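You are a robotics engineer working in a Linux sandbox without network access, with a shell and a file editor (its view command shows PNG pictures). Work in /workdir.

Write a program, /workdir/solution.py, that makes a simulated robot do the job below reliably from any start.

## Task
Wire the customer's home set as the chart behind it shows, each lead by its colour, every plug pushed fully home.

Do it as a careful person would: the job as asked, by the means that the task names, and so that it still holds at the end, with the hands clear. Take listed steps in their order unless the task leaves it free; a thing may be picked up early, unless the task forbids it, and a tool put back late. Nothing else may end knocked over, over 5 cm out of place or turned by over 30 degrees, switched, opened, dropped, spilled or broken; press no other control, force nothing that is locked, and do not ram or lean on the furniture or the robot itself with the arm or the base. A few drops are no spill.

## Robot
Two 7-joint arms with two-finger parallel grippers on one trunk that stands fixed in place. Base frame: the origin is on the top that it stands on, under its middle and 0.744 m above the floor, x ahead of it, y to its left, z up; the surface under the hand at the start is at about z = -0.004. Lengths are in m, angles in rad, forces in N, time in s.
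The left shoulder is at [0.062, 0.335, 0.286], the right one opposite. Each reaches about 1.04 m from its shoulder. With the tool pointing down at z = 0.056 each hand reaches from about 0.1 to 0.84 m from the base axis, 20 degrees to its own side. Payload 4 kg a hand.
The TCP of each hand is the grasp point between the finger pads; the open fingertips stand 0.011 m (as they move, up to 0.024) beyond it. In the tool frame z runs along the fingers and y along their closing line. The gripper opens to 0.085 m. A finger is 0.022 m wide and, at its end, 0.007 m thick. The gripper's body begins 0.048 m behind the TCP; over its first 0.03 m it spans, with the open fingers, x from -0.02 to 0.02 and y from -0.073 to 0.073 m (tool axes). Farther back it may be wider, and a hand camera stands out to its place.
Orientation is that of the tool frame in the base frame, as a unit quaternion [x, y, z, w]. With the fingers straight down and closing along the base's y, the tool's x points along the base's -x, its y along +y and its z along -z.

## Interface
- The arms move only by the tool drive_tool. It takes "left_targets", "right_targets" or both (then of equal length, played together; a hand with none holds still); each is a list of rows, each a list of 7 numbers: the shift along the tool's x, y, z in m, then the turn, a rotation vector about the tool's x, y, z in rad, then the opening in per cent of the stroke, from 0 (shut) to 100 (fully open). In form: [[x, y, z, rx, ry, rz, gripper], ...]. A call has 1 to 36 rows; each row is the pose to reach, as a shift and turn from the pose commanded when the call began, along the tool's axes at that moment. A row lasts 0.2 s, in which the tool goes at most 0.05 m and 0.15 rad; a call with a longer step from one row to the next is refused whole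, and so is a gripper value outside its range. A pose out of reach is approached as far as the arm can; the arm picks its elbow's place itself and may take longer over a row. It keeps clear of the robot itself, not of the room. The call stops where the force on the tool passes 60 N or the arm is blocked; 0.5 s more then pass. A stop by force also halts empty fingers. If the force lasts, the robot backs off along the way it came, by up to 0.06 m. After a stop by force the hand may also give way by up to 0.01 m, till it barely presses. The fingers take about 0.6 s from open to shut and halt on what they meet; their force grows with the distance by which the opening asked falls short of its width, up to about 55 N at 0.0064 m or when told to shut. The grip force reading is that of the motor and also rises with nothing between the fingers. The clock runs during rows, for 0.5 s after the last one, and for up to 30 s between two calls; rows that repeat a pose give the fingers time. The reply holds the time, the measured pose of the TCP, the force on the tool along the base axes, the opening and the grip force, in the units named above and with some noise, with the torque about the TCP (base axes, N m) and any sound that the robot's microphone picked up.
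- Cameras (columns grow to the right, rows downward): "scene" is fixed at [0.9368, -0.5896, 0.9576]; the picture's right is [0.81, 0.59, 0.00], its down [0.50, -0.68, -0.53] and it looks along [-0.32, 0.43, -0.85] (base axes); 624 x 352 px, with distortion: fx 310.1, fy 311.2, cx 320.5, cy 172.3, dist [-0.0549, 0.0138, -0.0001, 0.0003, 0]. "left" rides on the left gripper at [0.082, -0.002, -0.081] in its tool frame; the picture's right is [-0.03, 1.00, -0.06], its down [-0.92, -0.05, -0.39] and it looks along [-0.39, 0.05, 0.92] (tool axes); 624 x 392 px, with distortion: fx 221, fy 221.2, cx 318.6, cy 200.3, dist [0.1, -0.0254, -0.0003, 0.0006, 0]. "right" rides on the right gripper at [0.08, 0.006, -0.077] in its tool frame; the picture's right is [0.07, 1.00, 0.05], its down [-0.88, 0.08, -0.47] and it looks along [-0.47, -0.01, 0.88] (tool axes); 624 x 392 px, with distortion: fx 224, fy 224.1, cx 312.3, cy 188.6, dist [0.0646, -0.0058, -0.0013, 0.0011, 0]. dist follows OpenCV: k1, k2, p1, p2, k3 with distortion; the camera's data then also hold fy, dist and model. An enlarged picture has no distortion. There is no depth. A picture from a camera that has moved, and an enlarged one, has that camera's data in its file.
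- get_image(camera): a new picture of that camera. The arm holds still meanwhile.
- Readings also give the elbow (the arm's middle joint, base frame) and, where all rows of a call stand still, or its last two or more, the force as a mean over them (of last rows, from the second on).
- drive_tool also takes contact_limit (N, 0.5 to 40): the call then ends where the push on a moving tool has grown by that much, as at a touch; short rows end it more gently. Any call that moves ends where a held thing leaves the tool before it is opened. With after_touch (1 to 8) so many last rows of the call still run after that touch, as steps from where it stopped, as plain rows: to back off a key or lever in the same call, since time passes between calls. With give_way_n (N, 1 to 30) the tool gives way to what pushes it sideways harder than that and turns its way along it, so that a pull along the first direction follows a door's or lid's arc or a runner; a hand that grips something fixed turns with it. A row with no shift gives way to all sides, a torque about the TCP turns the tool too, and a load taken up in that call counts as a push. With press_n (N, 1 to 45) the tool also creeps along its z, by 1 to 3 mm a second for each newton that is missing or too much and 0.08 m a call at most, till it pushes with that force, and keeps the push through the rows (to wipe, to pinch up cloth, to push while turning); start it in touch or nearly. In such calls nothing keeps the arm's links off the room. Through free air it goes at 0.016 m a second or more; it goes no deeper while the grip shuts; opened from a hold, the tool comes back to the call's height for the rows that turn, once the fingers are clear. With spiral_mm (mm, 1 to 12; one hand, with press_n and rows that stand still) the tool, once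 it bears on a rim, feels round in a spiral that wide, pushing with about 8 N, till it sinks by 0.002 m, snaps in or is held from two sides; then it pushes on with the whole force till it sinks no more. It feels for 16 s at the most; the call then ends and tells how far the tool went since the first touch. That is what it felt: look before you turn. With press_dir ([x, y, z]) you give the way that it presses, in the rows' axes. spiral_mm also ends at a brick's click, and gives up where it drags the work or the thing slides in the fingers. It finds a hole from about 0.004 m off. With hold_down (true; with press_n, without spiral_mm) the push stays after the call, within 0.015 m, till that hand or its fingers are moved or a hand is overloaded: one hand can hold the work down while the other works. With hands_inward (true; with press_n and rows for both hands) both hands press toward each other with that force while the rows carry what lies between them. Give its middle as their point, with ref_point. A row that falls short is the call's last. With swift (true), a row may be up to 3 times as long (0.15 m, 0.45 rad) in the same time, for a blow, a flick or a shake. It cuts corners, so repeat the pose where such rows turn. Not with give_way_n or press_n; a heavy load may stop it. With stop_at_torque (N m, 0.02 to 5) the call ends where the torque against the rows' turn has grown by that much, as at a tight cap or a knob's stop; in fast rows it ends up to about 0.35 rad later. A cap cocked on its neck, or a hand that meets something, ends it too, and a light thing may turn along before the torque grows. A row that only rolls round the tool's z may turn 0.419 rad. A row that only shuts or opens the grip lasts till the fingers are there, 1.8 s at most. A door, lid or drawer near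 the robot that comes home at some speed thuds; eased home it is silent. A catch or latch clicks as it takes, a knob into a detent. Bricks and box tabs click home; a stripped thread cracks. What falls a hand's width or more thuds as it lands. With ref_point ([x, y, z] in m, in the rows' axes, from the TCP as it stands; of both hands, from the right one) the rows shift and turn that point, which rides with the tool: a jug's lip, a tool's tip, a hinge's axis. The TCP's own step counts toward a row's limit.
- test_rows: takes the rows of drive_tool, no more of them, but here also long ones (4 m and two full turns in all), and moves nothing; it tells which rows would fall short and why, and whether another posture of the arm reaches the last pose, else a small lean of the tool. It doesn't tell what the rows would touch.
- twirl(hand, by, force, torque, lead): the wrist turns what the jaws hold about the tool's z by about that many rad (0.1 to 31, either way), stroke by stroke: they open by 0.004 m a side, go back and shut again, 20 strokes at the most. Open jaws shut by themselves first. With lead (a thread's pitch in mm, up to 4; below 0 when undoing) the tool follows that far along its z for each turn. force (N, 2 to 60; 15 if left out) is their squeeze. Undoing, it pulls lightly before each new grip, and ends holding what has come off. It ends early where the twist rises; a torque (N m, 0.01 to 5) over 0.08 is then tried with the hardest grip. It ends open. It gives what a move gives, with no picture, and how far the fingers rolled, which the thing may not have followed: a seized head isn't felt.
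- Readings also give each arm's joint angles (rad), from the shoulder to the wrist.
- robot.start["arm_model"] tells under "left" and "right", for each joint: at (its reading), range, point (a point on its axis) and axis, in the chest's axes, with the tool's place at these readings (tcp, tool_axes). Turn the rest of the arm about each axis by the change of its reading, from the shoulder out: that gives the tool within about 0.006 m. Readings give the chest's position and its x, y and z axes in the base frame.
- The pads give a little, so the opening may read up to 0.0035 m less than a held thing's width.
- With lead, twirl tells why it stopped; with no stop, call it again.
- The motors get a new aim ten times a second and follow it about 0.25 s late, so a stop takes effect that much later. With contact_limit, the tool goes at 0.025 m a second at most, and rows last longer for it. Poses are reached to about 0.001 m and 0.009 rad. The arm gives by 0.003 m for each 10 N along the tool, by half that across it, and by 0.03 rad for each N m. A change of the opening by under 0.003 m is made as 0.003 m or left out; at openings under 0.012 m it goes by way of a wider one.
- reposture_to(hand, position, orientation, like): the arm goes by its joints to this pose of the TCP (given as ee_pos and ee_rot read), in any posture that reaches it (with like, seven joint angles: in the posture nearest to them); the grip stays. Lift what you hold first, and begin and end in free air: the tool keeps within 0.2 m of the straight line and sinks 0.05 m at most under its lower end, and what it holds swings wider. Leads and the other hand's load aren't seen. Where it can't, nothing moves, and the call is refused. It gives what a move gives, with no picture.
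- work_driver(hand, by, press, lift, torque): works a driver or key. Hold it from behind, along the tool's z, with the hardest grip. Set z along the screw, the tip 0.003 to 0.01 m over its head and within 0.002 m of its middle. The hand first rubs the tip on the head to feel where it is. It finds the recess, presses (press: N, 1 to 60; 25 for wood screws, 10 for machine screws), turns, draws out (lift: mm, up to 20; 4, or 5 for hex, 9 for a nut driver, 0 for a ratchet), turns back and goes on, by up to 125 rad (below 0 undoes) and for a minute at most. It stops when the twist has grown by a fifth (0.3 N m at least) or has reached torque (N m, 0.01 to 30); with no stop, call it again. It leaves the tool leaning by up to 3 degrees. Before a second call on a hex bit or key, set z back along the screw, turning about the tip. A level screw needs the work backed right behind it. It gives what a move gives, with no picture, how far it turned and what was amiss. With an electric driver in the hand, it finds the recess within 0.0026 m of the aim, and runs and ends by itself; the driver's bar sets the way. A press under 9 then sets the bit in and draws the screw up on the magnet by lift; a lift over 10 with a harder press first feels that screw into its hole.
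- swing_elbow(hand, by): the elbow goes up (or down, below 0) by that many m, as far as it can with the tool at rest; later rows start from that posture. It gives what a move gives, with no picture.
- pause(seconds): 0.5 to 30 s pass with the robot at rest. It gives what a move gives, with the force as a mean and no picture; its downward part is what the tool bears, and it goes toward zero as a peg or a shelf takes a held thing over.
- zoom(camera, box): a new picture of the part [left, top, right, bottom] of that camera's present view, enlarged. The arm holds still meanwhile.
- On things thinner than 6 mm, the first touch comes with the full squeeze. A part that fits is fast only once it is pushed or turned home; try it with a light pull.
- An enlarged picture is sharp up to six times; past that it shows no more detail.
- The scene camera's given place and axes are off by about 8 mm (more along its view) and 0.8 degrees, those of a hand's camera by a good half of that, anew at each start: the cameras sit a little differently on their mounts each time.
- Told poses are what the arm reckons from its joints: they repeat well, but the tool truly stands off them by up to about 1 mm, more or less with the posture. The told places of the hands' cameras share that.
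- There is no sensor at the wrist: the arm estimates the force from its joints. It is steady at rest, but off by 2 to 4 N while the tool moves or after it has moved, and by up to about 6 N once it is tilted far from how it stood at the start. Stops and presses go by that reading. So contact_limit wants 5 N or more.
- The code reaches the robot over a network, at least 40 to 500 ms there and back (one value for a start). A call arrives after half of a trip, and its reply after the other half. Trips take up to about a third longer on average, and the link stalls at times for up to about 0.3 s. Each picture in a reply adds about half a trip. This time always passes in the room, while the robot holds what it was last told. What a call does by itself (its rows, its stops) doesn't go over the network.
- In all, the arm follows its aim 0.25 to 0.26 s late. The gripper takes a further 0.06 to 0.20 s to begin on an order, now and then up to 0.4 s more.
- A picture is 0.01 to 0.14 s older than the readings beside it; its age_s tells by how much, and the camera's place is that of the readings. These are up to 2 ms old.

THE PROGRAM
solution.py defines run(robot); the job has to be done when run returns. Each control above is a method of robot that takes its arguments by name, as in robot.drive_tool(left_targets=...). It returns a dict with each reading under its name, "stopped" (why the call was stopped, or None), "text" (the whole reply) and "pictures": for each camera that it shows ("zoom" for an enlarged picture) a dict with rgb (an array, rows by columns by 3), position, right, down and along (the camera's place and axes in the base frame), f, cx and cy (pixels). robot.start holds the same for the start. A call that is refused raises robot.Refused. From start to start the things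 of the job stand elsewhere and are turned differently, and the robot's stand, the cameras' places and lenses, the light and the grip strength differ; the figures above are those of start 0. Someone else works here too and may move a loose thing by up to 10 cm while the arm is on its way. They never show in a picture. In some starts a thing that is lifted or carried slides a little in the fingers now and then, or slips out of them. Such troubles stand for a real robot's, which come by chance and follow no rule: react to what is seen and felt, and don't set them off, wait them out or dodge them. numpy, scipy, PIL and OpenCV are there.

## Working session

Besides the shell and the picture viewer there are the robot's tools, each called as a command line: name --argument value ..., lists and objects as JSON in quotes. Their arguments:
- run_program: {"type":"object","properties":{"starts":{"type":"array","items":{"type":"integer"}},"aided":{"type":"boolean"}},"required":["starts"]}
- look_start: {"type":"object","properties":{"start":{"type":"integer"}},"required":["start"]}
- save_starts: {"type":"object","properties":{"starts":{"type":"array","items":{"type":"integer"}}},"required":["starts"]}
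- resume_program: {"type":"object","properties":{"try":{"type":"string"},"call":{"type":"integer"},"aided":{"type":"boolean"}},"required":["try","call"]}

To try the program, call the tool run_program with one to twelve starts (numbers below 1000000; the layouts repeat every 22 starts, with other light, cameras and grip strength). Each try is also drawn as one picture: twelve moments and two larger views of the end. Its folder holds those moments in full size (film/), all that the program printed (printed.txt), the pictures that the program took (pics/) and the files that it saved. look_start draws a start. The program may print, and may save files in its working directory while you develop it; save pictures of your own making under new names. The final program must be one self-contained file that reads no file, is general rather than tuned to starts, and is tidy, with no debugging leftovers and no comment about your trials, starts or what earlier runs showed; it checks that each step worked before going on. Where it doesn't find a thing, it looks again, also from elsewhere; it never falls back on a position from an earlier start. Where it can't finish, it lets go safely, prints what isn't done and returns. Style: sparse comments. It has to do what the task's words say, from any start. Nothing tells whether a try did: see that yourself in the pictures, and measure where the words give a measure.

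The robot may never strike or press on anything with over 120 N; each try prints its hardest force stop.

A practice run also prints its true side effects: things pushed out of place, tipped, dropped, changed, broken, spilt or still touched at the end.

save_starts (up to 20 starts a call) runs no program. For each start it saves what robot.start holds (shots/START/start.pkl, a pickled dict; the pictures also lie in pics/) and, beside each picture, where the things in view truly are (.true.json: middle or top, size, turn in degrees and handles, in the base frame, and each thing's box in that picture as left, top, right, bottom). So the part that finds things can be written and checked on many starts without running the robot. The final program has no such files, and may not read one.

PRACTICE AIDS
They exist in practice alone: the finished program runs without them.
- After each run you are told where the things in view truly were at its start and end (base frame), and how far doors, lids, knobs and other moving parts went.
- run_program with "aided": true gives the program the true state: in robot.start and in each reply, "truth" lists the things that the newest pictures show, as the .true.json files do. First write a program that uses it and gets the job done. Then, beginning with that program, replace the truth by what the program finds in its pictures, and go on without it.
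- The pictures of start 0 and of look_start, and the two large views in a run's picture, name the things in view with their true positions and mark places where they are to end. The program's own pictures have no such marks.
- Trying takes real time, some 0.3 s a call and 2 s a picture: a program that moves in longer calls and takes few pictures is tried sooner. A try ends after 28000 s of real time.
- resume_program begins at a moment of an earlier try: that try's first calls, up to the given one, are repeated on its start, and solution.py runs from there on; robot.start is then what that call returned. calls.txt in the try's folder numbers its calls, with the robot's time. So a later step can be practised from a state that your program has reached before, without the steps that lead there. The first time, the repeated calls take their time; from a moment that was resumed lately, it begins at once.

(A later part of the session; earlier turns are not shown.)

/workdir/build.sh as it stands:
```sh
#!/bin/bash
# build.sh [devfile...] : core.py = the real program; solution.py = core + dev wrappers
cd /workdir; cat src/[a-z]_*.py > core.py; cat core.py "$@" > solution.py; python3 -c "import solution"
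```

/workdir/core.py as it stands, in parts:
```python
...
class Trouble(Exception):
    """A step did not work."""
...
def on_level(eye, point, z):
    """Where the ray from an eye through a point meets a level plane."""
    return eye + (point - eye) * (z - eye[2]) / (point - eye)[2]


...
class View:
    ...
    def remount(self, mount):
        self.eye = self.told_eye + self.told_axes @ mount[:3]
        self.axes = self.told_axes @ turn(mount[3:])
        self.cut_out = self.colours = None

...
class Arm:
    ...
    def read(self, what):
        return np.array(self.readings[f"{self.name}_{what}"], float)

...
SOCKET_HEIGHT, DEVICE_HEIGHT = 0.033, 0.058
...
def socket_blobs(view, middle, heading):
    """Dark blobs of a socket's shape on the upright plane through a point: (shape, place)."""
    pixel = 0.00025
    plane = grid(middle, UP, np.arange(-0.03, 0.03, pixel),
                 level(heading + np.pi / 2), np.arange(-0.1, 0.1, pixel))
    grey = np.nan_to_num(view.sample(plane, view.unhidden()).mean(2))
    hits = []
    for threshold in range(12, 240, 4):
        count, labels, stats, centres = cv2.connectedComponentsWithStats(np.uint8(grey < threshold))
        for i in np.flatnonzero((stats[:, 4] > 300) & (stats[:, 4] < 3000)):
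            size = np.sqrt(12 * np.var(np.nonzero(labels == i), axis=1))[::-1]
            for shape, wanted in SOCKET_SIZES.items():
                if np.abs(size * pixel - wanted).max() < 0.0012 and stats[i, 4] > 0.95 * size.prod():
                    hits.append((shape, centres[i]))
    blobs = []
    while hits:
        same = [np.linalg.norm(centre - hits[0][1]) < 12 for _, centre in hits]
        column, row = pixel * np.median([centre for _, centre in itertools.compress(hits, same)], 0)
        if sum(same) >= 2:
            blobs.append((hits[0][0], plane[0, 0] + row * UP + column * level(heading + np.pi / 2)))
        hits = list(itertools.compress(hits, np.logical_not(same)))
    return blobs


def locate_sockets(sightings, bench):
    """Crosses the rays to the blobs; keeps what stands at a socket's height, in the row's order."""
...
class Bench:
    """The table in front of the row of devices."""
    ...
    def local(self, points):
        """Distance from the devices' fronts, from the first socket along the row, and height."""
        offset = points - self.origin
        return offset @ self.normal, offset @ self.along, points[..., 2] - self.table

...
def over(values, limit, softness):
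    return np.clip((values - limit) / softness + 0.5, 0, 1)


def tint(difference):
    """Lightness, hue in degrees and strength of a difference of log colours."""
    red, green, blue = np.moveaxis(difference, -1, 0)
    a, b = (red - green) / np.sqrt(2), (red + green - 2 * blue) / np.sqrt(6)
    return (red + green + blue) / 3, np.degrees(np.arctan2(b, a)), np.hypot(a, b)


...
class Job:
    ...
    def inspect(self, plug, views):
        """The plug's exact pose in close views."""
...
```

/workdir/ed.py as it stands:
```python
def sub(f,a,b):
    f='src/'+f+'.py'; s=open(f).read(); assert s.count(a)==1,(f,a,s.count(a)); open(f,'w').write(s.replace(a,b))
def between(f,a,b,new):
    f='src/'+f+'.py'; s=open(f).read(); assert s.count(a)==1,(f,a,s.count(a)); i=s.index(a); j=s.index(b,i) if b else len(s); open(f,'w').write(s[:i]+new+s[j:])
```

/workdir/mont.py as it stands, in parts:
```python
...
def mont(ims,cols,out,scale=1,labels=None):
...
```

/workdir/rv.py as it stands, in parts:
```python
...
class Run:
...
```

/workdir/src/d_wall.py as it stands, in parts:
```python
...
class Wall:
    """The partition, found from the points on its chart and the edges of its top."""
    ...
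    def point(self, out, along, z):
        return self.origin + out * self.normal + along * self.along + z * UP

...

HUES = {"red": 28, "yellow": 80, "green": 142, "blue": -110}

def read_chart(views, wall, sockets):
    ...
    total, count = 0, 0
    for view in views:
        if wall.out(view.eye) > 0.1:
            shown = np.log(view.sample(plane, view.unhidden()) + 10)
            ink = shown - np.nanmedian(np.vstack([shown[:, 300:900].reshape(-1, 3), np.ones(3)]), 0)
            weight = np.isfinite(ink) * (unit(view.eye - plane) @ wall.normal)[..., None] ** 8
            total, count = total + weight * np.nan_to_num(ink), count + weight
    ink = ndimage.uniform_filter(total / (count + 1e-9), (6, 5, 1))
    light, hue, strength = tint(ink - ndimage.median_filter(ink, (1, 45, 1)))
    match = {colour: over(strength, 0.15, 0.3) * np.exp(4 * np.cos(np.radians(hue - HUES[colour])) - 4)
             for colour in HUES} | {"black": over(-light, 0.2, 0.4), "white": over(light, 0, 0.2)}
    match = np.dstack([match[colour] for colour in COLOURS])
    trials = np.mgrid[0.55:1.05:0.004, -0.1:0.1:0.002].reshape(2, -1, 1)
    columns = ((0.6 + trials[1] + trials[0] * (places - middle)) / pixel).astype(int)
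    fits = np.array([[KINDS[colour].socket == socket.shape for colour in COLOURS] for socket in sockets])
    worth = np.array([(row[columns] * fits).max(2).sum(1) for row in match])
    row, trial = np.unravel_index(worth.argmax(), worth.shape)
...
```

```bash
cd /workdir && cat t27.py ov.py av.py t17.py; time python rv.py -t 019 2>&1 | cut -c1-190
```

```text
# chart reader on all logged runs
from rv import *
import glob,pickle,os,inspect
def highs():
    D=pickle.load(open('v/high.pkl','rb')) if os.path.exists('v/high.pkl') else {}
    for n in sorted(glob.glob('runs/01[89]_*')+glob.glob('runs/0[2-9]?_*')):
        if n[5:] not in D:
            R=Run(n[5:]); D[n[5:]]=R.bench and ([View(dict(rgb=v.rgb,f=v.f,cx=v.centre[0]+.5,cy=v.centre[1]+.5,position=v.eye,right=v.axes[:,0],down=v.axes[:,1],along=v.axes[:,2]),np.zeros(6),v.hand,v.opening) for v in R.views[:14]],R.wall,R.bench)
    pickle.dump(D,open('v/high.pkl','wb')); return {k:v for k,v in D.items() if v}
if __name__=='__main__':
    src=inspect.getsource(core.read_chart).replace('    if sorted(col','    globals().update(LOC=locals())\n    if sorted(col'); exec(src,core.__dict__); ims=[]
    for n,(V,w,b) in highs().items():
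        try: r=''.join(c[0] if c!='black' else 'k' for c in core.read_chart(V,w,b.sockets))
        except Trouble as e: r='fail'
        L=core.LOC; print(n[-2:],'ok' if r=='gkgkrrybbyww' else r,L['row'],L['trials'][:,L['trial'],0],'%.2f'%L['table'].max(1).min(),np.round(L['hue'][L['row'],L['columns'][L['trial']]][[0,2,4,5,6,9,7,8]]).astype(int))
        ims.append(cv2.resize(np.uint8(np.clip(160*np.exp(L['ink'][::-1,150:1050,::-1]),0,255)),(900,100)))
    mont(ims[-12:],2,'v/a.png')
# ov.py 018:11:0,5,9 ... -> v/a.png plan mosaics of the surveys (devices at the bottom, socket 0 on the right)
from rv import *
def plan(R,i,px=0.0012):
    a=R.att[i]; b=R.bench; G=grid(b.point(0,0,0.008),b.normal,np.arange(0.3,-0.035,-px),b.along,np.arange(0.9,-0.15,-px))
    S=np.array([v.sample(G,v.unhidden()) for v in a['over']]); D=np.array([np.abs((G-v.eye)@b.along) for v in a['over']])+9*np.isnan(S[...,0])
    im=np.take_along_axis(S,D.argmin(0)[None,...,None],0)[0]; im=np.uint8(255*(np.nan_to_num(im)/255)**0.8)[...,::-1].copy()
    uv=lambda p:(int((0.9-b.local(p)[1])/px),int((0.3-b.local(p)[0])/px))
    for p in a['survey']['plugs']: cv2.circle(im,uv(p.middle),2,(255,0,255),-1)
    if 'attempt' in a: cv2.circle(im,uv(a['attempt']['plug'].middle),22,(255,0,255),1)
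    if 'grasp' in a: cv2.arrowedLine(im,uv(a['attempt']['plug'].middle),uv(a['goal']['goal'].middle if 'goal' in a else b.sockets[a['attempt']['socket']].centre),(255,0,255),1)
    cv2.putText(im,'%s:%d'%(R.name.split('start')[1],i),(3,14),0,0.5,(0,255,255)); return im
if __name__=='__main__':
    ims=[]
    for x in sys.argv[1:]:
        n,k,i=x.split(':'); R=Run(n+'_start'+k); ims+=[plan(R,int(j)) for j in i.split(',')]
    mont(ims,2,'v/a.png')
# av.py run:att ... -> v/a.png, one row per attempt: inspect, plan+fingers, hover, held, before, last
from rv import *
def row(R,i):
    a=R.att[i]; V=a['views']; print(R.name,R.line(i)); ims=[]
    p=a['inspected']['plug'] if 'inspected' in a else a['attempt']['plug']
    ims.append(draw(V[0],[p]))
    if 'grasp' in a:
        g=a['grasp']['grasp']; sp0=a['inspected'].get('spot',p.tail); k=V.index(a['inspected']['view'])-2; V=V[k:]; r=Relief(R.bench,sp0,p,V[:3],a['inspected']['others'])
        sp=np.arange(-0.09,0.09,0.0005); plan=grid(np.r_[sp0[:2],R.bench.table+0.005],np.eye(3)[1],sp,np.eye(3)[0],sp)
        im=np.uint8(np.nan_to_num(V[2].sample(plan)))[...,::-1].copy(); h=cv2.applyColorMap(np.uint8(np.clip(r.heights/0.024,0,1)*255),cv2.COLORMAP_JET)
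        for o in(im,h):
            for s in(-1,1):
                c=g.pose[:3]+np.array([[x,s*(g.opening/2+y),0.0242] for x,y in((-.011,0),(.011,0),(.011,.007),(-.011,.007))])@axes_of(g.pose).T
                cv2.polylines(o,[np.int32((c[:,:2]-r.corner)/0.0005)],1,(255,0,255))
        f=lambda o:cv2.resize(o.transpose(1,0,2)[::-1,::-1][70:310,84:276],(312,388))
        ims.append(np.hstack([f(im),f(h)]))
    for v in V[3:][:4]:
        q=[]
        if v is a.get('hover',{}).get('view'): q=[p]
        if v is a.get('held',{}).get('view'): q=[a['held']['plug']]
        if v is a.get('before',{}).get('view'): q=[a['before']['plug']]
        q=[r['plug'] for w,r in a['ev'] if w=='inhand' and r['view'] is v] or q
        ims.append(draw(v,q))
    return (ims+[ims[0]*0]*6)[:6]
if __name__=='__main__':
    RR={}; ims=[]
    for x in sys.argv[1:]:
        n,k,i=x.split(':'); n=n+'_start'+k; R=RR[n]=RR.get(n) or Run(n)
        for j in i.split(','): ims+=row(R,int(j))
    mont(ims,6,'v/a.png',0.53)
# offline replay of survey + planner on a logged run: t17.py RUN [attempts]
from rv import *
import time
def job(R,i=None):
    j=Job.__new__(Job); j.wall=R.wall; j.bench=b=R.bench; j.setbacks=[]; j.tries=dict.fromkeys(COLOURS,0); j.chance=np.random.default_rng(0); b.sizes=[1.]
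    j.arms=[Arm(None,n,R.L[0][2]) for n in('left','right')]
    for a in j.arms: a.wall=j.wall; a.sockets={s:s.centre for s in b.sockets if a.serves(s.centre)}
    j.notes={}; core.note=lambda w,**k:j.notes.update({w:k})
    if i is not None:
        for s in b.sockets: s.filled=False
        for a in R.att[:i]:
            for w,r in a['ev']:
                if w=='seated': b.sockets[r['socket']].filled=r['score']>0.4
        V=list(R.att[i]['over']); j.go=lambda *a:None
        for a in j.arms: a.look=lambda *x:V.pop(0)
        j.survey()
    return j
if __name__=='__main__':
  R=Run(sys.argv[1]); b=R.bench
  for i in map(int,sys.argv[2].split(',')) if sys.argv[2:] else range(len(R.att)):
    a=R.att[i]
    if 'inspected' not in a: continue
    t0=time.time(); j=job(R,i); t=time.time(); s,arm,place,plugging=j.choose(); t1=time.time()
    print(i,'plan',arm.name,' '.join('%d%s'%(i,'' if pl else '>%d'%(g[1]*100)) for i,g,pl in j.agenda.plan),[ (p.colour,R.loc(p)) for p in j.loose.values() if not p.score])
    p=a['inspected']['plug']; s=min(j.loose,key=lambda s:np.linalg.norm(j.loose[s].middle-p.middle)); H=[j.handiness(x,[p],s)[0] for x in j.arms]; arm=j.arms[np.argmax(H)]
    j.close_views=lambda *x:a['views'][:3]
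    try: g=j.plan_grasp(arm,p,p.tail,a['views'][:3],s)
    except Trouble as e:
        print('  ',p.colour,R.loc(p),np.round(H,1),e)
        try: arm,g=j.plan_haul(p)
        except Trouble as e: print('   haul',e,np.round(b.local(j.notes['haul']['spot']),3),j.notes['haul']['distance']); continue
    t2=time.time(); pose=None if g.square else j.resting_pose(arm,g,s,np.r_[HANDY,b.local(s.centre)[1]]); A=axes_of(g.pose); tip=g.tip
    print('  ',p.colour[:3],R.loc(p),np.round(H),'SQ' if g.square else R.loc(j.notes['goal']['goal'])+str(np.round(b.local(pose[:3]),3)),'c%.1f w%d o%d'%(g.cost,g.width*1000,g.opening*1000),'x%d z%.1f'%(1000*(tip-p.state[:3])@p.axes[:,0],1000*(tip[2]-b.table)),'t%.2f/%.2f ask%.1f sl%.0f'%(A[2,0],A[2,1],wrap(g.pose[5]-p.heading),1000*arm.slack([g.pose])[0]),np.round([t-t0,t1-t,t2-t1,time.time()-t2]))
== 019_start22 L0 cpu [208] t [2199.8] red4:28 red5:22 yel9:16 yel6:22 whi11:28 blu8:22 blu7:22 bla3:16 gre2:22 bla1:28 gre0:28 ND white  11. 
7 n337 miss1 r blue(41,255|51) s0.7>7!435 i0.6 z7 st14(94,438|5) c2.1 t0.08 w13.9 !! its lead is caught
14 n583 miss1 l white(2,800|79) s0.0>10!636 !! it is not where it seemed to be
15 n599 miss1 l white(2,800|77) s0.0>10!636 !! it is not where it seemed to be
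16 n616 miss1 l white(2,799|80) s0.0>10!636 i0.0 z7 st4(66,635|8) c1.3 t0.00 HAUL43(23,808) h0.06[-0.1,2.5] !! it has moved
19 n669 miss1 l white(2,800|79) s0.0>10!636 i0.0 z7 st4(71,632|8) c1.6 t0.00 HAUL66(46,812) h0.05[1.8,-1.2] !! it has moved
38 n1019 miss1 r white(8,805|14) s0.0>10!636 !! the right arm cannot look there
44 n1122 miss1 r white(2,800|78) s0.0>10!636 !! the right arm cannot look there
   n 45 {(10, 'it is not where it seemed to be'): 19, (10, 'it has moved'): 10}
== 019_start23 L1 cpu [276] t [2294.1] whi11:22 whi10:28 yel9:16 bla1:16 bla3:28 gre2:16 gre0:16 red4:22 yel6:22 red5:22 blu8:22 blu7:22 
17 n667 r blue(42,288|-23) s0.8>8 i0.7 z6 st3(35,372|-11) c2.1 t0.15 w2.1 !! its lead is caught
18 n693 r blue(37,266|-6) s0.7>8 i0.4 z6 st3(38,374|-2) c2.1 t0.08 w1.2 !! its lead is caught
28 n1006 r blue(36,258|18) s0.7>7 i0.5 z6 st14(39,417|1) c1.5 t0.08 h0.41[-0.6,-0.0] w14.7 !! its lead is caught
29 n1032 r blue(51,252|35) s0.8>7 i0.7 z6 st3(38,421|3) c2.6 t0.15 w6.3 !! the right arm was stopped: stopped in row 3 (right hand): th
34 n1178 FINAL min0.49 gap-1.0,0.9
   n 35 {}
== 019_start24 L2 cpu [333] t [2824.8] yel9:22 yel6:22 bla1:22 gre0:22 blu8:22 bla3:28 red5:22 red4:22 solution.py:90: RuntimeWarning: invalid value encountered in sqrt   return np.sqrt(0.05
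0 n89 miss2 r green(228,146|7) s0.8>0!59 i0.8 z6 st4(127,78|-146) c2.3 t0.55 HAUL780(166,229) w14.8
5 n256 miss2 r green(223,121|49) s0.7>0!0 i0.7 z6 st4(131,3|-127) c2.3 t0.35 HAUL200(161,241) w2.5
20 n750 miss2 r green(52,30|41) s0.7>2 i0.9 z12 st4(50,146|3) c2.1 t0.00 w3.2 !! the right arm was stopped: stopped in row 4 (right hand): th
25 n910 miss2 l blue(56,421|18) s0.8>7 i0.8 z6 SQ c0.1 t0.15 w14.4 P 6.1/7 5.9/14 4.6/19 4.1/27 -0.4/30* -0.5/29* seat0.8[-0.8,0.1]
27 n979 miss2 r green(79,46|128) s0.7>2!46 i0.9 z12 st4(60,139|12) c1.8 t0.00 w2.9 !! the right arm was stopped: stopped in row 7 (right hand): th
30 n1063 miss2 r green(63,54|56) s0.6>2 i0.7 z15 st4(60,163|5) c1.5 t0.08 w2.9 !! the right arm was stopped: stopped in row 4 (right hand): th
31 n1090 miss2 r green(70,65|56) s0.6>2 i0.5 z11 st4(59,172|5) c1.4 t0.08 h0.32[0.2,-0.6] !! it has moved
32 n1109 miss2 r green(69,66|60) s0.6>2 i0.6 z6 HAUL48(59,43) !! the fingers cannot get at it
33 n1126 miss2 r green(70,68|60) s0.5>2 i0.5 z6 HAUL50(81,133) !! the fingers cannot get at it
34 n1143 miss2 r green(68,66|61) s0.4>2 i0.5 z13 st4(40,152|5) c1.2 t0.08 h0.30[-0.4,0.4] !! it has moved
35 n1162 miss3 r green(26,165|40) s0.0>2!165 !! it is not where it seemed to be
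36 n1179 miss3 r green(23,137|53) s0.0>2!157 !! it is not where it seemed to be
   n 45 {(2, 'the fingers cannot get at it'): 4, (2, 'it is not where it seemed to be'): 8}
== 019_start25 L3 cpu [264] t [2372.5] bla3:28 gre0:22 bla1:28 red4:22 red5:22 blu8:22 whi11:22 whi10:22 yel9:22 yel6:22 blu7:22 solution.py:1529: RuntimeWarning: Mean of empty slice.   if v
6 n302 r green(25,168|-8) s0.9>2 i0.8 z6 st4(25,125|-3) c2.0 t0.08 h0.46[0.0,0.0] w6.4 !! the right arm was stopped: stopped in row 3 (right hand): th
7 n330 r black(20,30|-10) s0.8>1 i0.8 z6 st4(51,94|65) c3.4 t0.35 HAUL34(77,24) h0.00[0.0,0.0] w3.2 !! its lead is caught
19 n764 r blue(23,302|33) s0.9>7!442 i0.9 z6 st4(63,437|3) c2.6 t0.08 w3.2 !! its lead is caught
20 n790 r blue(20,310|30) s0.8>7!430 i0.8 z6 st14(55,427|3) c2.5 t0.10 w7.2 !! its lead is caught
22 n844 r green(49,55|15) s0.9>2 i1.0 z6 SQ c0.0 t0.08 w14.4 P 6.8/6 6.8/14 5.3/19 4.1/26 -0.3/27* -0.3/27* seat0.9[-0.5,0.1]
23 n883 r blue(10,302|49) s0.7>7!442 i0.7 z6 HAUL81(58,335) !! the fingers cannot get at it
25 n926 r blue(7,303|51) s0.6>7!423 i0.9 z9 st4(34,421|77) c2.6 t0.45 HAUL608(133,354) h0.00[0.0,0.0] w1.6
27 n1004 r blue(47,442|27) s0.8>7 i0.7 z11 SQ c0.2 t0.21 w18.8 !! the fingers closed to 0.0188 m
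28 n1028 r blue(45,443|28) s0.7>7 i0.7 z11 SQ c0.2 t0.21 w18.8 !! the fingers closed to 0.0188 m
29 n1052 r blue(46,443|31) s0.5>7 i0.5 z6 st4(80,455|3) c1.1 t0.08 HAUL30(93,443) h0.41[-0.5,-2.4] w18.0
30 n1079 r blue(58,447|-8) s0.7>7 i0.7 z6 st4(58,447|8) c1.5 t0.55 HAUL81(154,412) h0.00[0.0,0.0] w2.0
33 n1167 FINAL min0.68 gap-0.5,0.6
   n 34 {(7, 'its lead is caught'): 3}
== 019_start26 L4 cpu [] t [232.5]  The set is not wired: found 13 sockets, which do not match the leads. 
   n 0 {}
== 019_start28 L6 cpu [216] t [2121.5] gre0:22 gre2:22 whi10:22 whi11:22 yel9:22 blu8:22 yel5:22 red4:22 bla3:22 bla1:22 blu7:22 red6:16 
14 n548 l red(30,533|-61) s0.9>6!395 i1.0 z7 st4(61,398|-6) c2.9 t0.08 w2.7 !! its lead is caught
19 n712 l red(27,509|-54) s0.9>6!375 i0.6 z7 st14(48,376|-27) c2.4 t0.13 w14.8 !! its lead is caught
21 n763 l red(29,502|-47) s0.7>6!375 i0.7 z8 st4(55,458|-59) c1.4 t0.35 HAUL33(67,461) w3.2
24 n851 FINAL min0.55 gap-0.7,0.6
   n 25 {(6, 'its lead is caught'): 4}
== 019_start29 L7 cpu [326] t [2518.8] gre2:28 gre0:22 red4:28 blu7:16 blu8:16 yel6:22 yel9:22 bla3:16 
0 n93 r black(208,48|-72) s0.8>3!188 i0.5 z6 st4(106,162|131) c2.8 t0.35 HAUL611(119,41) h0.51[-1.7,-0.0] w2.4
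10 n411 l black(5,432|-26) s0.5>3!294 !! it is not where it seemed to be
11 n428 l white(66,736|4) s1.0>11 i1.0 z6 SQ c0.0 t0.08 w20.1 P 6.5/9 5.7/16 3.9/21 3.9/28 3.5/29 -0.6/30* -0.5/29* seat0.7[-0.4,-0.3]
17 n616 miss1 l red(47,441|24) s1.0>5 i1.0 z13 SQ c0.6 t0.26 w14.7 P 9.6/9 9.5/14 9.4/10 9.3/15 8.2/8 6.1/10 3.5/16 -0.4/20* -0.5/26* seat0.9[-0.3,0.2]
23 n845 miss1 l white(62,668|10) s1.0>10 i1.0 z6 SQ c0.0 t0.08 w20.1 P 6.6/8 6.1/14 4.4/18 4.3/25 -0.3/27* -0.3/28* seat1.1[-0.6,0.2]
24 n884 miss1 r black(244,-2|54) s0.0>1!57 !! it is not where it seemed to be
25 n900 miss1 r black(214,-16|-10) s0.0>1!63 !! it is not where it seemed to be
28 n972 miss1 r black(243,143|46) s0.0>1!94 i0.9 z5 st4(215,148|-159) c2.8 t0.55 HAUL198(141,61) w2.4
29 n1010 r black(219,154|-147) s1.1>1!94 i0.9 z5 st4(178,172|157) c2.6 t0.35 HAUL97(133,76) w2.4
30 n1048 r black(144,132|134) s0.7>1!94 i0.6 z11 st11(64,91|26) c2.4 t0.55 w4.8 !! the right arm was stopped: stopped in row 7 (right hand): th
38 n1230 r black(53,82|14) s1.0>1 i1.0 z5 SQ c0.7 t0.08 w11.1 P 6.7/8 5.8/12 4.8/18 3.8/25 -0.4/24* -0.4/24* seat1.0[-0.6,-0.2]
39 n1261 FINAL min0.72 gap-0.8,0.1
   n 40 {(1, 'it is not where it seemed to be'): 8}
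== 019_start31 L9 cpu [249] t [2290.4] gre0:22 gre2:16 yel9:22 whi10:22 whi11:28 yel6:22 blu8:16 red5:22 blu7:22 red4:22 bla1:28 ND black  4. 
18 n715 r black(66,225|-44) s0.9>3 !! it is not where it seemed to be
19 n732 r black(64,225|-43) s0.9>3 !! it is not where it seemed to be
20 n749 r black(66,224|-43) s0.8>3 i0.8 z6 st3(60,125|-93) c2.0 t0.35 HAUL159(144,167) h0.04[2.3,-1.4] !! it has moved
25 n836 r black(66,224|-43) s0.6>3 i0.6 z6 st4(86,197|-53) c1.6 t0.35 HAUL126(106,182) h0.04[2.5,-1.4] !! it has moved
35 n1014 miss1 r black(54,213|50) s0.0>3 i0.0 z6 HAUL62(61,213) !! the fingers cannot get at it
   n 45 {(3, 'it is not where it seemed to be'): 19, (3, 'it has moved'): 7}
== 019_start32 L10 cpu [280] t [2906.6] gre0:16 gre2:28 bla1:22 yel9:16 yel6:16 blu8:22 whi11:28 whi10:22 red4:22 ND red  6. ND blue  8. 
7 n317 r black(65,97|9) s1.0>3 i1.0 z4 SQ c0.0 t0.08 w11.6 P 6.8/7 5.5/12 4.9/18 3.7/24 -1.1/27* -1.2/29* seat0.7[-0.6,0.3]
11 n465 r red(47,421|-6) s1.0>4 i0.9 z5 st4(24,263|-4) c2.3 t0.26 w20.8 !! the right arm was stopped: stopped in row 5 (right hand): th
21 n786 r red(68,318|29) s0.8>5 i0.7 z8 SQ c1.0 t0.15 w12.7 !! the fingers closed to 0.0127 m
23 n840 r red(55,328|23) s0.8>5 i0.7 z9 SQ c0.8 t0.26 h0.39[0.7,0.2] w19.2 !! the fingers closed to 0.0192 m
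24 n863 l blue(117,524|-119) s0.7>7!442 !! it is not where it seemed to be
25 n879 r red(56,328|21) s0.8>5 i0.7 z9 st14(41,299|8) c0.9 t0.08 h0.32[-0.5,-0.1] !! it has moved
26 n899 r red(55,328|21) s0.7>5 i0.7 z5 st3(84,312|-28) c2.4 t0.34 HAUL171(86,302) h0.77[-0.9,-3.7] !! it has moved
27 n918 l blue(117,524|-121) s0.5>7!442 !! it is not where it seemed to be
30 n989 r red(33,359|12) s0.6>5 i0.7 z8 st14(44,322|6) c2.0 t0.15 w12.7 !! its lead is caught
31 n1015 l red(32,370|0) s0.5>5 i0.5 z11 SQ c0.4 t0.15 h0.42[-0.3,0.1] w12.7 !! the fingers closed to 0.0127 m
39 n1202 r red(21,369|4) s0.6>5!308 i0.4 z6 st14(59,317|0) c1.5 t0.08 w14.3 !! its lead is caught
40 n1228 miss2 r red(45,369|12) s0.0>5 !! it is not where it seemed to be
41 n1245 miss1 l red(26,373|-5) s0.4>5 i0.4 z5 HAUL33(81,375) !! the fingers cannot get at it
44 n1296 miss2 l red(47,371|2) s0.0>5 !! it is not where it seemed to be
   n 45 {(7, 'it is not where it seemed to be'): 8}
== 019_start37 L15 cpu [423] t [2789.0] whi11:28 yel9:22 gre0:22 yel6:22 gre2:22 bla3:28 blu8:22 blu7:16 solution.py:90: RuntimeWarning: invalid value encountered in sqrt   return np.sqrt(0.
0 n87 r red(174,479|-74) s0.9>5!469 i0.9 z6 st4(153,450|-126) c3.2 t0.68 HAUL200(188,289) w4.0
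2 n159 miss1 r red(8,446|-88) s0.9>4!314 i1.0 z6 st3(57,391|-48) c3.6 t0.10 HAUL67(21,357) w0.0 !! the fingers closed to 0.0000 m
9 n388 miss1 r blue(5,281|-11) s0.0>8!321 !! it is not where it seemed to be
11 n432 miss1 l white(50,624|5) s1.0>10 i1.0 z7 SQ c0.2 t0.35 w20.3 P 6.9/10 6.6/17 4.9/20 4.7/27 -0.2/27* -0.3/29* seat1.1[-0.2,0.1]
19 n715 r black(42,-23|50) s0.8>1!96 i0.8 z6 st4(61,92|5) c2.0 t0.08 w8.5 !! its lead is caught
21 n770 r black(28,-10|48) s0.7>1!89 i0.6 z6 st11(59,95|4) c2.3 t0.08 w14.8 !! its lead is caught
22 n796 r black(0,427|-54) s0.6>1!93 !! it is not where it seemed to be
23 n813 r red(8,448|-81) s0.9>4!274 i1.0 z6 st3(48,406|-46) c3.2 t0.13 HAUL69(29,359) w0.0 !! the fingers closed to 0.0000 m
25 n872 r black(26,5|44) s0.6>1!105 !! it is not where it seemed to be
30 n989 r red(9,444|-80) s0.8>4!294 i0.8 z6 st3(30,421|-48) c1.9 t0.21 HAUL143(66,295) w2.3
31 n1016 r red(27,399|-75) s0.9>4!254 i1.0 z8 st3(58,265|-7) c2.3 t0.00 w2.0 !! its lead is caught
33 n1076 r blue(83,335|43) s0.8>7 i0.6 z7 SQ c0.4 t0.15 h0.68[-2.1,0.0] w12.8 !! the fingers closed to 0.0128 m
34 n1100 r blue(84,335|44) s0.8>7 i0.7 z7 SQ c0.3 t0.15 h0.72[-2.4,-0.0] w12.8 !! the fingers closed to 0.0128 m
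36 n1141 r red(49,237|56) s0.8>4 i1.0 z12 SQ c1.3 t0.26 w14.8 P 8.7/10 8.0/14 7.0/20 6.0/24 4.9/23 1.2/27 seat1.0[3.9,0.4]
37 n1174 AGAIN 4 w14.8 P 4.1/7 4.1/13 4.0/18 -0.2/17* -0.2/26* seat0.8[-0.4,0.5]
38 n1202 r red(126,480|-91) s0.8>5!289 i0.7 z6 st14(65,290|-7) c2.6 t0.35 CAUGHT[-1.4  2.6 -5.8] w14.8 !! the right arm was stopped: stopped in row 9 (right hand): th
39 n1232 miss1 r red(94,452|-93) s0.9>5!289 i0.8 z7 st14(51,292|-46) c2.6 t0.35 CAUGHT[-0.3  1.8 -3.6] w14.8 !! the right arm was stopped: stopped in row 4 (right hand): th
40 n1265 r red(76,430|-43) s0.9>5 i1.0 z6 st14(55,320|-4) c3.7 t0.15 w2.3 !! its lead is caught
41 n1292 miss1 r red(87,446|-59) s0.5>5!329 !! it is not where it seemed to be
   n 45 {(1, 'its lead is caught'): 3, (1, 'it is not where it seemed to be'): 5}
== 019_start42 L20 cpu [238] t [2186.2] blu8:22 red4:28 red5:22 blu7:22 yel6:22 yel9:16 whi10:22 whi11:28 bla1:28 gre2:28 solution.py:90: RuntimeWarning: invalid value encountered in sqrt   
3 n186 r green(212,214|-63) s0.8>2!153 i0.7 z7 st4(159,140|-125) c2.4 t0.68 HAUL1004(185,8) w2.4
8 n368 r blue(90,254|25) s0.7>7 i0.8 z8 st14(29,416|2) c2.1 t0.15 w14.5 !! the right arm was stopped: stopped in row 8 (right hand): th
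16 n641 r black(29,68|-6) s0.9>3 i0.9 z5 SQ c0.0 t0.08 w11.2 P 6.3/8 5.9/16 4.5/20 3.4/27 -1.3/28* -1.3/29* seat0.5[-0.6,0.4]
20 n783 r green(26,80|38) s0.8>0!0 i0.8 z10 st14(62,12|2) c2.1 t0.08 w14.5 !! its lead is caught
21 n809 r green(49,88|-11) s0.6>0 i0.6 z12 SQ c0.1 t0.15 w14.5 seat0.0[1.1,-0.3] !! its lead is caught
23 n866 r green(52,93|5) s0.5>0 i0.5 z6 HAUL35(107,94) !! the fingers cannot get at it
26 n938 miss1 r green(103,100|-26) s0.0>0 !! it is not where it seemed to be
28 n984 miss1 r green(101,102|-19) s0.0>0 i0.0 z6 st3(74,2|-104) c1.6 t0.68 HAUL31(147,80) h0.00[0.0,0.0] w2.4
31 n1067 r green(36,27|-12) s0.7>0 i0.9 z10 SQ c0.4 t0.15 w14.5 P 11.7/9 11.7/15 11.5/9 11.6/14 7.0/5 4.3/13 -0.6/12* -0.6/20* seat0.8[-1.0,0.6]
32 n1106 FINAL min0.50 gap-1.1,-0.1
   n 33 {(0, 'its lead is caught'): 6}
== 019_start43 L21 cpu [255] t [2511.5] gre2:28 red4:28 red5:22 bla3:28 blu8:16 blu7:22 yel9:22 yel6:22 whi10:28 whi11:22 solution.py:90: RuntimeWarning: invalid value encountered in sqrt   
0 n85 r green(211,116|77) s0.7>0!99 i0.8 z6 st4(151,169|138) c2.3 t0.21 HAUL323(142,251) w2.9 !! the right arm was stopped: stopped in row 11 (right hand): t
12 n502 r black(49,110|15) s1.0>1 i1.0 z5 SQ c0.0 t0.08 w11.6 P 6.2/9 5.3/14 4.3/19 3.4/24 -0.8/29* -0.8/28* seat1.0[-1.0,0.1]
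13 n541 r green(224,114|100) s0.7>0!0 i0.8 z5 st4(195,97|-148) c1.7 t0.45 HAUL208(137,273) w0.0 !! the fingers closed to 0.0000 m
20 n783 r green(224,113|104) s0.6>0!0 i0.6 z5 st4(191,90|-145) c2.0 t0.45 HAUL178(164,285) w2.3 !! the right arm was stopped: stopped in row 16 (right hand): t
21 n812 r green(87,237|-98) s0.5>0!0 i0.6 z7 st14(55,0|-9) c2.7 t0.13 w15.1 !! the right arm was stopped: stopped in row 10 (right hand): t
22 n842 r green(69,169|123) s0.5>0 !! it is not where it seemed to be
23 n859 r green(68,169|122) s0.4>0 !! it is not where it seemed to be
26 n910 miss1 r green(144,66|0) s0.0>0!0 i0.0 z5 HAUL39(128,67) !! the fingers cannot get at it
30 n980 miss1 r green(143,66|4) s0.0>0!0 i0.0 z5 st4(66,4|0) c3.5 t0.37 HAUL45(122,67) h0.01[-3.7,-4.2] !! it has moved
33 n1034 miss1 r green(138,59|4) s0.0>0!0 i0.0 z5 HAUL61(101,64) !! the fingers cannot get at it
39 n1139 miss1 r green(144,61|8) s0.0>0!0 i0.0 z5 st4(64,-3|9) c1.5 t0.35 HAUL66(140,123) h0.06[1.9,-0.2] !! it has moved
   n 45 {(0, 'it is not where it seemed to be'): 17, (0, 'the fingers cannot get at it'): 4}
real	0m7.483s
user	0m6.231s
sys	0m0.481s
```

```bash
cd /workdir && python t27.py
```

```text
11 fail 25 [0.746 0.002] 0.00 [ 149  134   30   27  165 -168 -110 -100]
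15 fail 24 [0.75  0.002] 0.19 [ 146  145   34   35   84   82 -120 -117]
20 fail 26 [0.75  0.002] 0.26 [ 141  149   34   37   92   78 -124 -114]
21 fail 25 [0.746 0.002] 0.11 [ 143  146   30   31   87   68 -121 -118]
t3 ok 24 [0.75  0.002] 0.44 [ 151  151   43   46   89   82 -117 -113]
t5 fail 25 [0.742 0.004] 0.00 [ 149  153   40   40   88   82 -120 -116]
t8 fail 25 [0.742 0.002] 0.09 [ 144  142   30   26  100   81 -125 -118]
22 fail 25 [0.746 0.002] 0.25 [ 151  151   40   20   85   80 -123 -115]
23 ok 22 [0.746 0.   ] 0.32 [ 145  144   33   34   72   73 -120 -120]
24 fail 26 [0.746 0.002] 0.15 [ 147  151   36   46  104   82 -125 -116]
25 ok 26 [0.746 0.002] 0.35 [ 147  150   40   36   88   78 -116 -118]
28 ok 28 [0.738 0.004] 0.33 [ 148  157   40   47   79   83 -129 -128]
29 fail 25 [0.746 0.002] 0.29 [ 145  142   35   34   78   79 -122 -120]
31 fail 26 [0.738 0.002] 0.29 [ 154  154   41   35   84   82 -115 -126]
32 ok 18 [0.746 0.002] 0.34 [ 151  146   38   38   75   73 -114 -114]
37 ok 23 [0.746 0.002] 0.44 [ 148  148   36   37   76   79 -118 -118]
42 fail 25 [0.742 0.002] 0.26 [ 144  151   34   35   85   73 -118 -116]
43 ok 17 [0.746 0.   ] 0.84 [ 154  154   37   39   80   79 -118 -118]
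```

View /workdir/v/a.png

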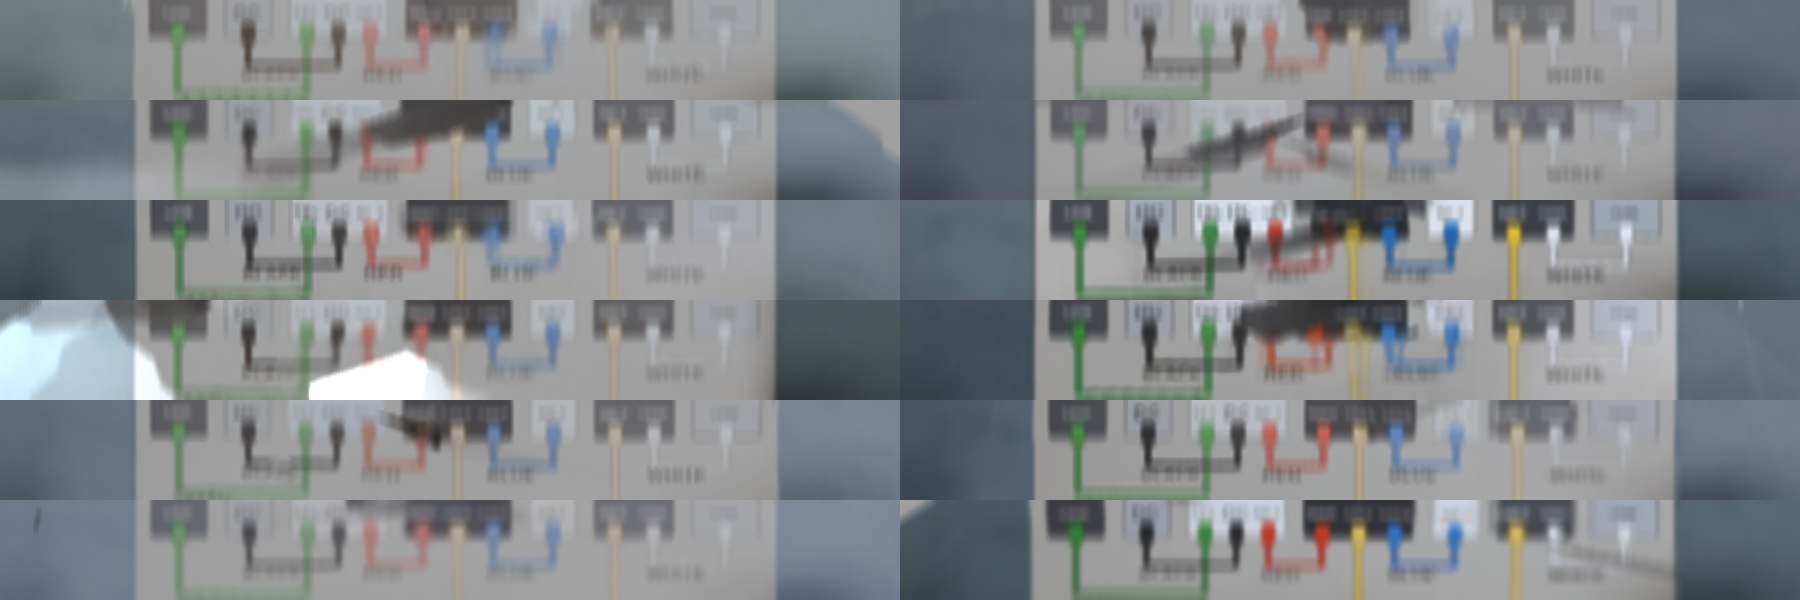

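```bash
cd /workdir && python - <<'E'
from ed import *
sub('d_wall','HUES = {"red": 28, "yellow": 80, "green": 142, "blue": -110}','HUES = {"red": 35, "yellow": 80, "green": 147, "blue": -117}')
between('d_wall','    light, hue, strength = tint(ink - ndimage',None,'''    _, hue, strength = tint((ink - ndimage.median_filter(ink, (1, 45, 1)))[:, :, None])
    match = over(strength, 0.15, 0.3) * np.exp(8 * np.cos(np.radians(hue - list(HUES.values()))) - 8)
    trials = np.mgrid[0.55:1.05:0.004, -0.1:0.1:0.002].reshape(2, -1, 1)
    square = [socket.shape == "square" for socket in sockets]
    columns = ((0.6 + trials[1] + trials[0] * (places[square] - middle)) / pixel).astype(int)
    worth = np.array([np.sqrt(row[columns].max(2)).sum(1) for row in match])
    row, trial = np.unravel_index(worth.argmax(), worth.shape)
    table = match[row, columns[trial]]
    wires = [list(HUES)[k] for k in table.argmax(1)]
    if sorted(wires) != sorted(2 * list(HUES)) or table.max(1).min() < 0.3:
        raise Trouble("the chart could not be read")
    return [{"round": "black", "flat": "white"}.get(socket.shape) or wires.pop(0) for socket in sockets]
''')
s=open('t27.py').read().replace("if sorted(col","if sorted(wir").replace("[[0,2,4,5,6,9,7,8]]","")
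open('t27.py','w').write(s)
E
./build.sh devlog.py; tail -5 src/d_wall.py; python t27.py
cat > t28.py <<'E'
# socket mapping replay
from rv import *
R=Run(sys.argv[1]); V=R.views; H=[[v for v in V[:14] if v.arm==h] for h in('left','right')]
(m0,c0),(m1,c1)=map(calibrate,H); cloud=np.vstack([c0,c1]); w=Wall(cloud,V[:14]); b=Bench(w,cloud); S=[]
for v in V[14:]:
    v.remount(m0 if v.arm=='left' else m1); face=b.point(0,b.local(v.hand[:3])[1],SOCKET_HEIGHT); B=socket_blobs(v,face,b.heading); S+=[(v,*x) for x in B]
    print(v.n,v.arm[0],[(s[0],*np.round(1000*np.array(b.local(on_level(v.eye,p,b.table+.033))[:2])).astype(int).tolist()) for s,p in B],len(locate_sockets(S,b)) if len(S)>3 else 0)
for s in locate_sockets(S,b): print(s.shape,np.round(b.local(s.centre),4))
E
python t28.py 019_start26 | cut -c1-150 | (head -24; echo; tail -14)
```

```text
    table = match[row, columns[trial]]
    wires = [list(HUES)[k] for k in table.argmax(1)]
    if sorted(wires) != sorted(2 * list(HUES)) or table.max(1).min() < 0.3:
        raise Trouble("the chart could not be read")
    return [{"round": "black", "flat": "white"}.get(socket.shape) or wires.pop(0) for socket in sockets]
11 fail 25 [0.746 0.004] 0.01 [[ 149]
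 [ 133]
 [  31]
 [  28]
 [ 162]
 [-111]
 [-112]
 [-178]]
15 fail 23 [0.754 0.004] 0.21 [[ 146]
 [ 144]
 [  35]
 [  34]
 [  76]
 [-120]
 [-115]
 [  77]]
20 fail 25 [0.746 0.002] 0.26 [[ 143]
 [ 150]
 [  35]
 [  36]
 [  88]
 [-124]
 [-115]
 [  77]]
21 fail 22 [0.75  0.002] 0.13 [[ 144]
 [ 145]
 [  30]
 [  30]
 [  72]
 [-117]
 [-116]
 [  74]]
t3 ok 24 [0.75  0.002] 0.42 [[ 151]
 [ 151]
 [  43]
 [  46]
 [  89]
 [-117]
 [-113]
 [  82]]
t5 ok 25 [0.742 0.004] 0.33 [[ 149]
 [ 153]
 [  40]
 [  40]
 [  88]
 [-120]
 [-116]
 [  82]]
t8 fail 25 [0.742 0.002] 0.07 [[ 144]
 [ 142]
 [  30]
 [  26]
 [ 100]
 [-125]
 [-118]
 [  81]]
22 fail 24 [0.746 0.002] 0.30 [[ 151]
 [ 153]
 [  40]
 [  38]
 [  84]
 [-119]
 [-115]
 [  79]]
23 ok 21 [0.742 0.   ] 0.39 [[ 145]
 [ 144]
 [  33]
 [  35]
 [  74]
 [-118]
 [-120]
 [  71]]
24 fail 25 [0.746 0.002] 0.20 [[ 148]
 [ 147]
 [  39]
 [  43]
 [  96]
 [-120]
 [-116]
 [  83]]
25 ok 24 [0.746 0.002] 0.38 [[ 150]
 [ 151]
 [  39]
 [  40]
 [  82]
 [-118]
 [-118]
 [  77]]
28 ok 28 [0.738 0.004] 0.34 [[ 148]
 [ 157]
 [  40]
 [  47]
 [  79]
 [-129]
 [-128]
 [  83]]
29 fail 25 [0.746 0.002] 0.29 [[ 145]
 [ 142]
 [  35]
 [  34]
 [  78]
 [-122]
 [-120]
 [  79]]
31 ok 25 [0.738 0.   ] 0.55 [[ 156]
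 [ 155]
 [  40]
 [  35]
 [  80]
 [-120]
 [-126]
 [  79]]
32 ok 18 [0.746 0.002] 0.33 [[ 151]
 [ 146]
 [  38]
 [  38]
 [  75]
 [-114]
 [-114]
 [  73]]
37 ok 20 [0.754 0.002] 0.51 [[ 150]
 [ 148]
 [  36]
 [  36]
 [  74]
 [-117]
 [-116]
 [  75]]
42 fail 25 [0.742 0.002] 0.25 [[ 144]
 [ 151]
 [  34]
 [  35]
 [  85]
 [-118]
 [-116]
 [  73]]
43 ok 17 [0.75 0.  ] 0.94 [[ 153]
 [ 154]
 [  37]
 [  39]
 [  80]
 [-119]
 [-118]
 [  79]]
30 l [] 0
32 l [('f', 0, 722)] 0
34 l [('f', 0, 721), ('f', 0, 624)] 0
36 l [('f', 1, 624), ('s', 1, 576)] 2
38 l [('f', 0, 623), ('s', 0, 575)] 3
40 l [('s', 1, 575), ('s', 0, 492)] 3
42 l [('s', 1, 408), ('s', 1, 491)] 4
44 l [('s', 0, 408), ('s', 0, 364)] 5
46 l [('s', 1, 319), ('s', 1, 363), ('s', 1, 408)] 6
49 l [('s', 1, 363), ('s', 1, 319), ('s', 1, 241)] 7
52 l [('r', 1, 202), ('s', 1, 241)] 8
55 r [('s', 1, -13)] 8
57 r [('r', 1, 81), ('s', 1, -13)] 9
59 r [('r', 1, 81)] 10
61 r [('r', 1, 161), ('r', 1, 81), ('r', 1, 200)] 11
63 r [('r', 1, 162), ('r', 1, 201), ('s', 1, 240)] 12
65 r [('r', 1, 201), ('s', 1, 317), ('s', 1, 240)] 12
67 r [('s', 1, 318), ('s', 1, 363), ('s', 1, 240)] 12
70 r [('s', 1, 318), ('s', 1, 363), ('s', 1, 407)] 12
74 r [('s', 1, 363), ('s', 1, 407), ('s', 1, 490)] 12
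76 r [('s', 1, 408), ('s', 1, 491)] 12
80 r [('s', 1, 574), ('s', 1, 491)] 12
83 l [] 12
85 l [] 12
```

```bash
cd /workdir && python - <<'E'
from ed import *
sub('d_wall','over(strength, 0.15, 0.3)','over(strength, 0.06, 0.12)')
s=open('t27.py').read().replace("L['trial']]]).astype(int))","L['trial']]]).astype(int).ravel())")
open('t27.py','w').write(s)
E
./build.sh devlog.py; python t27.py | cut -c1-90
cat > t29.py <<'E'
from rv import *
import inspect
R=Run('019_start26'); V=R.views; H=[[v for v in V[:14] if v.arm==h] for h in('left','right')]
(m0,c0),(m1,c1)=map(calibrate,H); cloud=np.vstack([c0,c1]); w=Wall(cloud,V[:14]); b=Bench(w,cloud)
src=inspect.getsource(core.socket_blobs).replace('    blobs = []','    print([(s[0],*c.astype(int).tolist()) for s,c in hits]);blobs = []'); exec(src,core.__dict__)
ims=[]
for v in V[14:]:
  if v.n in(61,63):
    v.remount(m1); core.socket_blobs(v,b.point(0,b.local(v.hand[:3])[1],SOCKET_HEIGHT),b.heading); ims.append(v.rgb[...,::-1])
mont(ims,2,'v/a.png')
E
python t29.py
```

```text
11 fail 25 [0.758 0.004] 0.00 [ 149  134   30   27  162 -111    0  160]
15 ok 20 [0.754 0.002] 0.61 [ 145  143   35   33   71 -113 -115   70]
20 ok 24 [0.734 0.004] 0.63 [ 143  150   36   32   84 -122 -115   75]
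21 ok 21 [0.742 0.002] 0.44 [ 143  145   30   30   71 -116 -115   71]
t3 ok 22 [0.738 0.004] 0.93 [ 150  149   43   40   79 -112 -110   76]
t5 ok 20 [0.734 0.002] 0.88 [ 150  150   39   39   76 -115 -114   75]
t8 ok 23 [0.742 0.002] 0.39 [ 142  141   32   28   85 -127 -115   74]
22 ok 19 [0.738 0.   ] 0.78 [ 149  151   39   39   77 -112 -113   77]
23 ok 19 [0.746 0.   ] 0.92 [ 145  143   33   33   75 -117 -120   72]
24 ok 26 [0.746 0.006] 0.63 [ 146  143   35   42   95 -113 -118   81]
25 ok 24 [0.734 0.004] 0.97 [ 149  151   39   39   83 -117 -118   79]
28 ok 29 [0.738 0.004] 0.81 [ 148  157   38   46   80 -124 -130   83]
29 ok 26 [0.75  0.006] 0.88 [ 146  141   33   34   80 -118 -124   76]
31 ok 23 [0.734 0.004] 0.89 [ 154  154   45   35   80 -117 -123   79]
32 ok 27 [0.758 0.006] 0.82 [ 148  148   40   35   93 -119 -120   78]
37 ok 24 [0.734 0.004] 0.99 [ 147  147   36   38   79 -120 -118   80]
42 ok 26 [0.742 0.006] 0.77 [ 141  150   34   30   86 -119 -119   75]
43 ok 20 [0.75  0.006] 0.96 [ 150  153   36   36   79 -115 -115   79]
[('r', 525, 113), ('r', 212, 114), ('r', 212, 114), ('r', 212, 114), ('r', 212, 114), ('r', 212, 114), ('r', 212, 114), ('r', 212, 114), ('r', 212, 114), ('r', 212, 114), ('r', 212, 114), ('r', 212, 114), ('r', 212, 114), ('r', 212, 114), ('r', 212, 114), ('r', 212, 114), ('r', 694, 115), ('r', 212, 114), ('r', 694, 115), ('s', 537, 115), ('r', 212, 114), ('r', 694, 115), ('s', 537, 115), ('r', 212, 114), ('r', 694, 115), ('s', 537, 115), ('r', 212, 114), ('r', 694, 115), ('s', 537, 115), ('r', 212, 114), ('r', 694, 115), ('s', 537, 115), ('r', 212, 114), ('r', 694, 115), ('s', 537, 115), ('r', 212, 114), ('r', 694, 115), ('s', 537, 115), ('r', 212, 114), ('r', 694, 115), ('s', 537, 115), ('r', 212, 114), ('r', 694, 115), ('s', 537, 115), ('r',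 212, 114), ('r', 694, 115), ('s', 537, 115), ('r', 212, 114), ('r', 694, 115), ('s', 537, 115), ('r', 212, 114), ('r', 694, 115), ('s', 537, 115), ('r', 694, 115), ('s', 537, 115), ('r', 694, 115), ('s', 537, 115), ('r', 694, 115), ('s', 537, 115), ('r', 694, 115), ('s', 537, 115), ('r', 694, 115), ('s', 537, 115), ('r', 694, 115), ('s', 537, 115), ('r', 694, 115), ('s', 536, 114), ('r', 694, 115), ('r', 694, 115), ('r', 694, 115), ('r', 694, 115), ('r', 694, 115)]
[('r', 302, 114), ('r', 468, 116), ('s', 311, 115), ('r', 468, 116), ('s', 311, 116), ('r', 468, 116), ('s', 311, 116), ('r', 468, 116), ('s', 311, 115), ('r', 468, 116), ('s', 311, 115), ('r', 468, 116), ('s', 311, 115), ('r', 468, 116), ('s', 311, 115), ('r', 468, 116), ('s', 311, 115), ('r', 468, 116), ('s', 310, 115), ('s', 625, 116), ('r', 468, 116), ('s', 310, 115), ('s', 625, 116), ('r', 468, 116), ('s', 310, 115), ('s', 625, 116), ('r', 468, 116), ('s', 310, 115), ('s', 625, 116), ('r', 468, 116), ('s', 310, 115), ('s', 625, 116), ('r', 468, 116), ('s', 310, 116), ('s', 625, 116), ('r', 468, 116), ('s', 310, 115), ('s', 624, 116), ('r', 468, 116), ('s', 311, 115), ('s', 625, 116), ('r', 468, 116), ('s', 311, 115), ('s', 625, 116), ('r', 468, 116), ('s', 311, 115), ('s', 625, 116), ('r', 468, 116), ('s', 310, 115), ('s', 625, 116), ('r', 468, 116), ('s', 310, 116), ('s', 625, 116), ('r', 468, 116), ('s', 310, 115), ('s', 625, 116), ('r', 468, 116), ('s', 625, 116), ('r', 468, 116), ('s', 625, 116), ('r', 468, 116), ('s', 625, 116), ('r', 468, 116), ('s', 624, 116), ('r', 468, 116), ('s', 624, 116), ('r', 467, 115)]
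```

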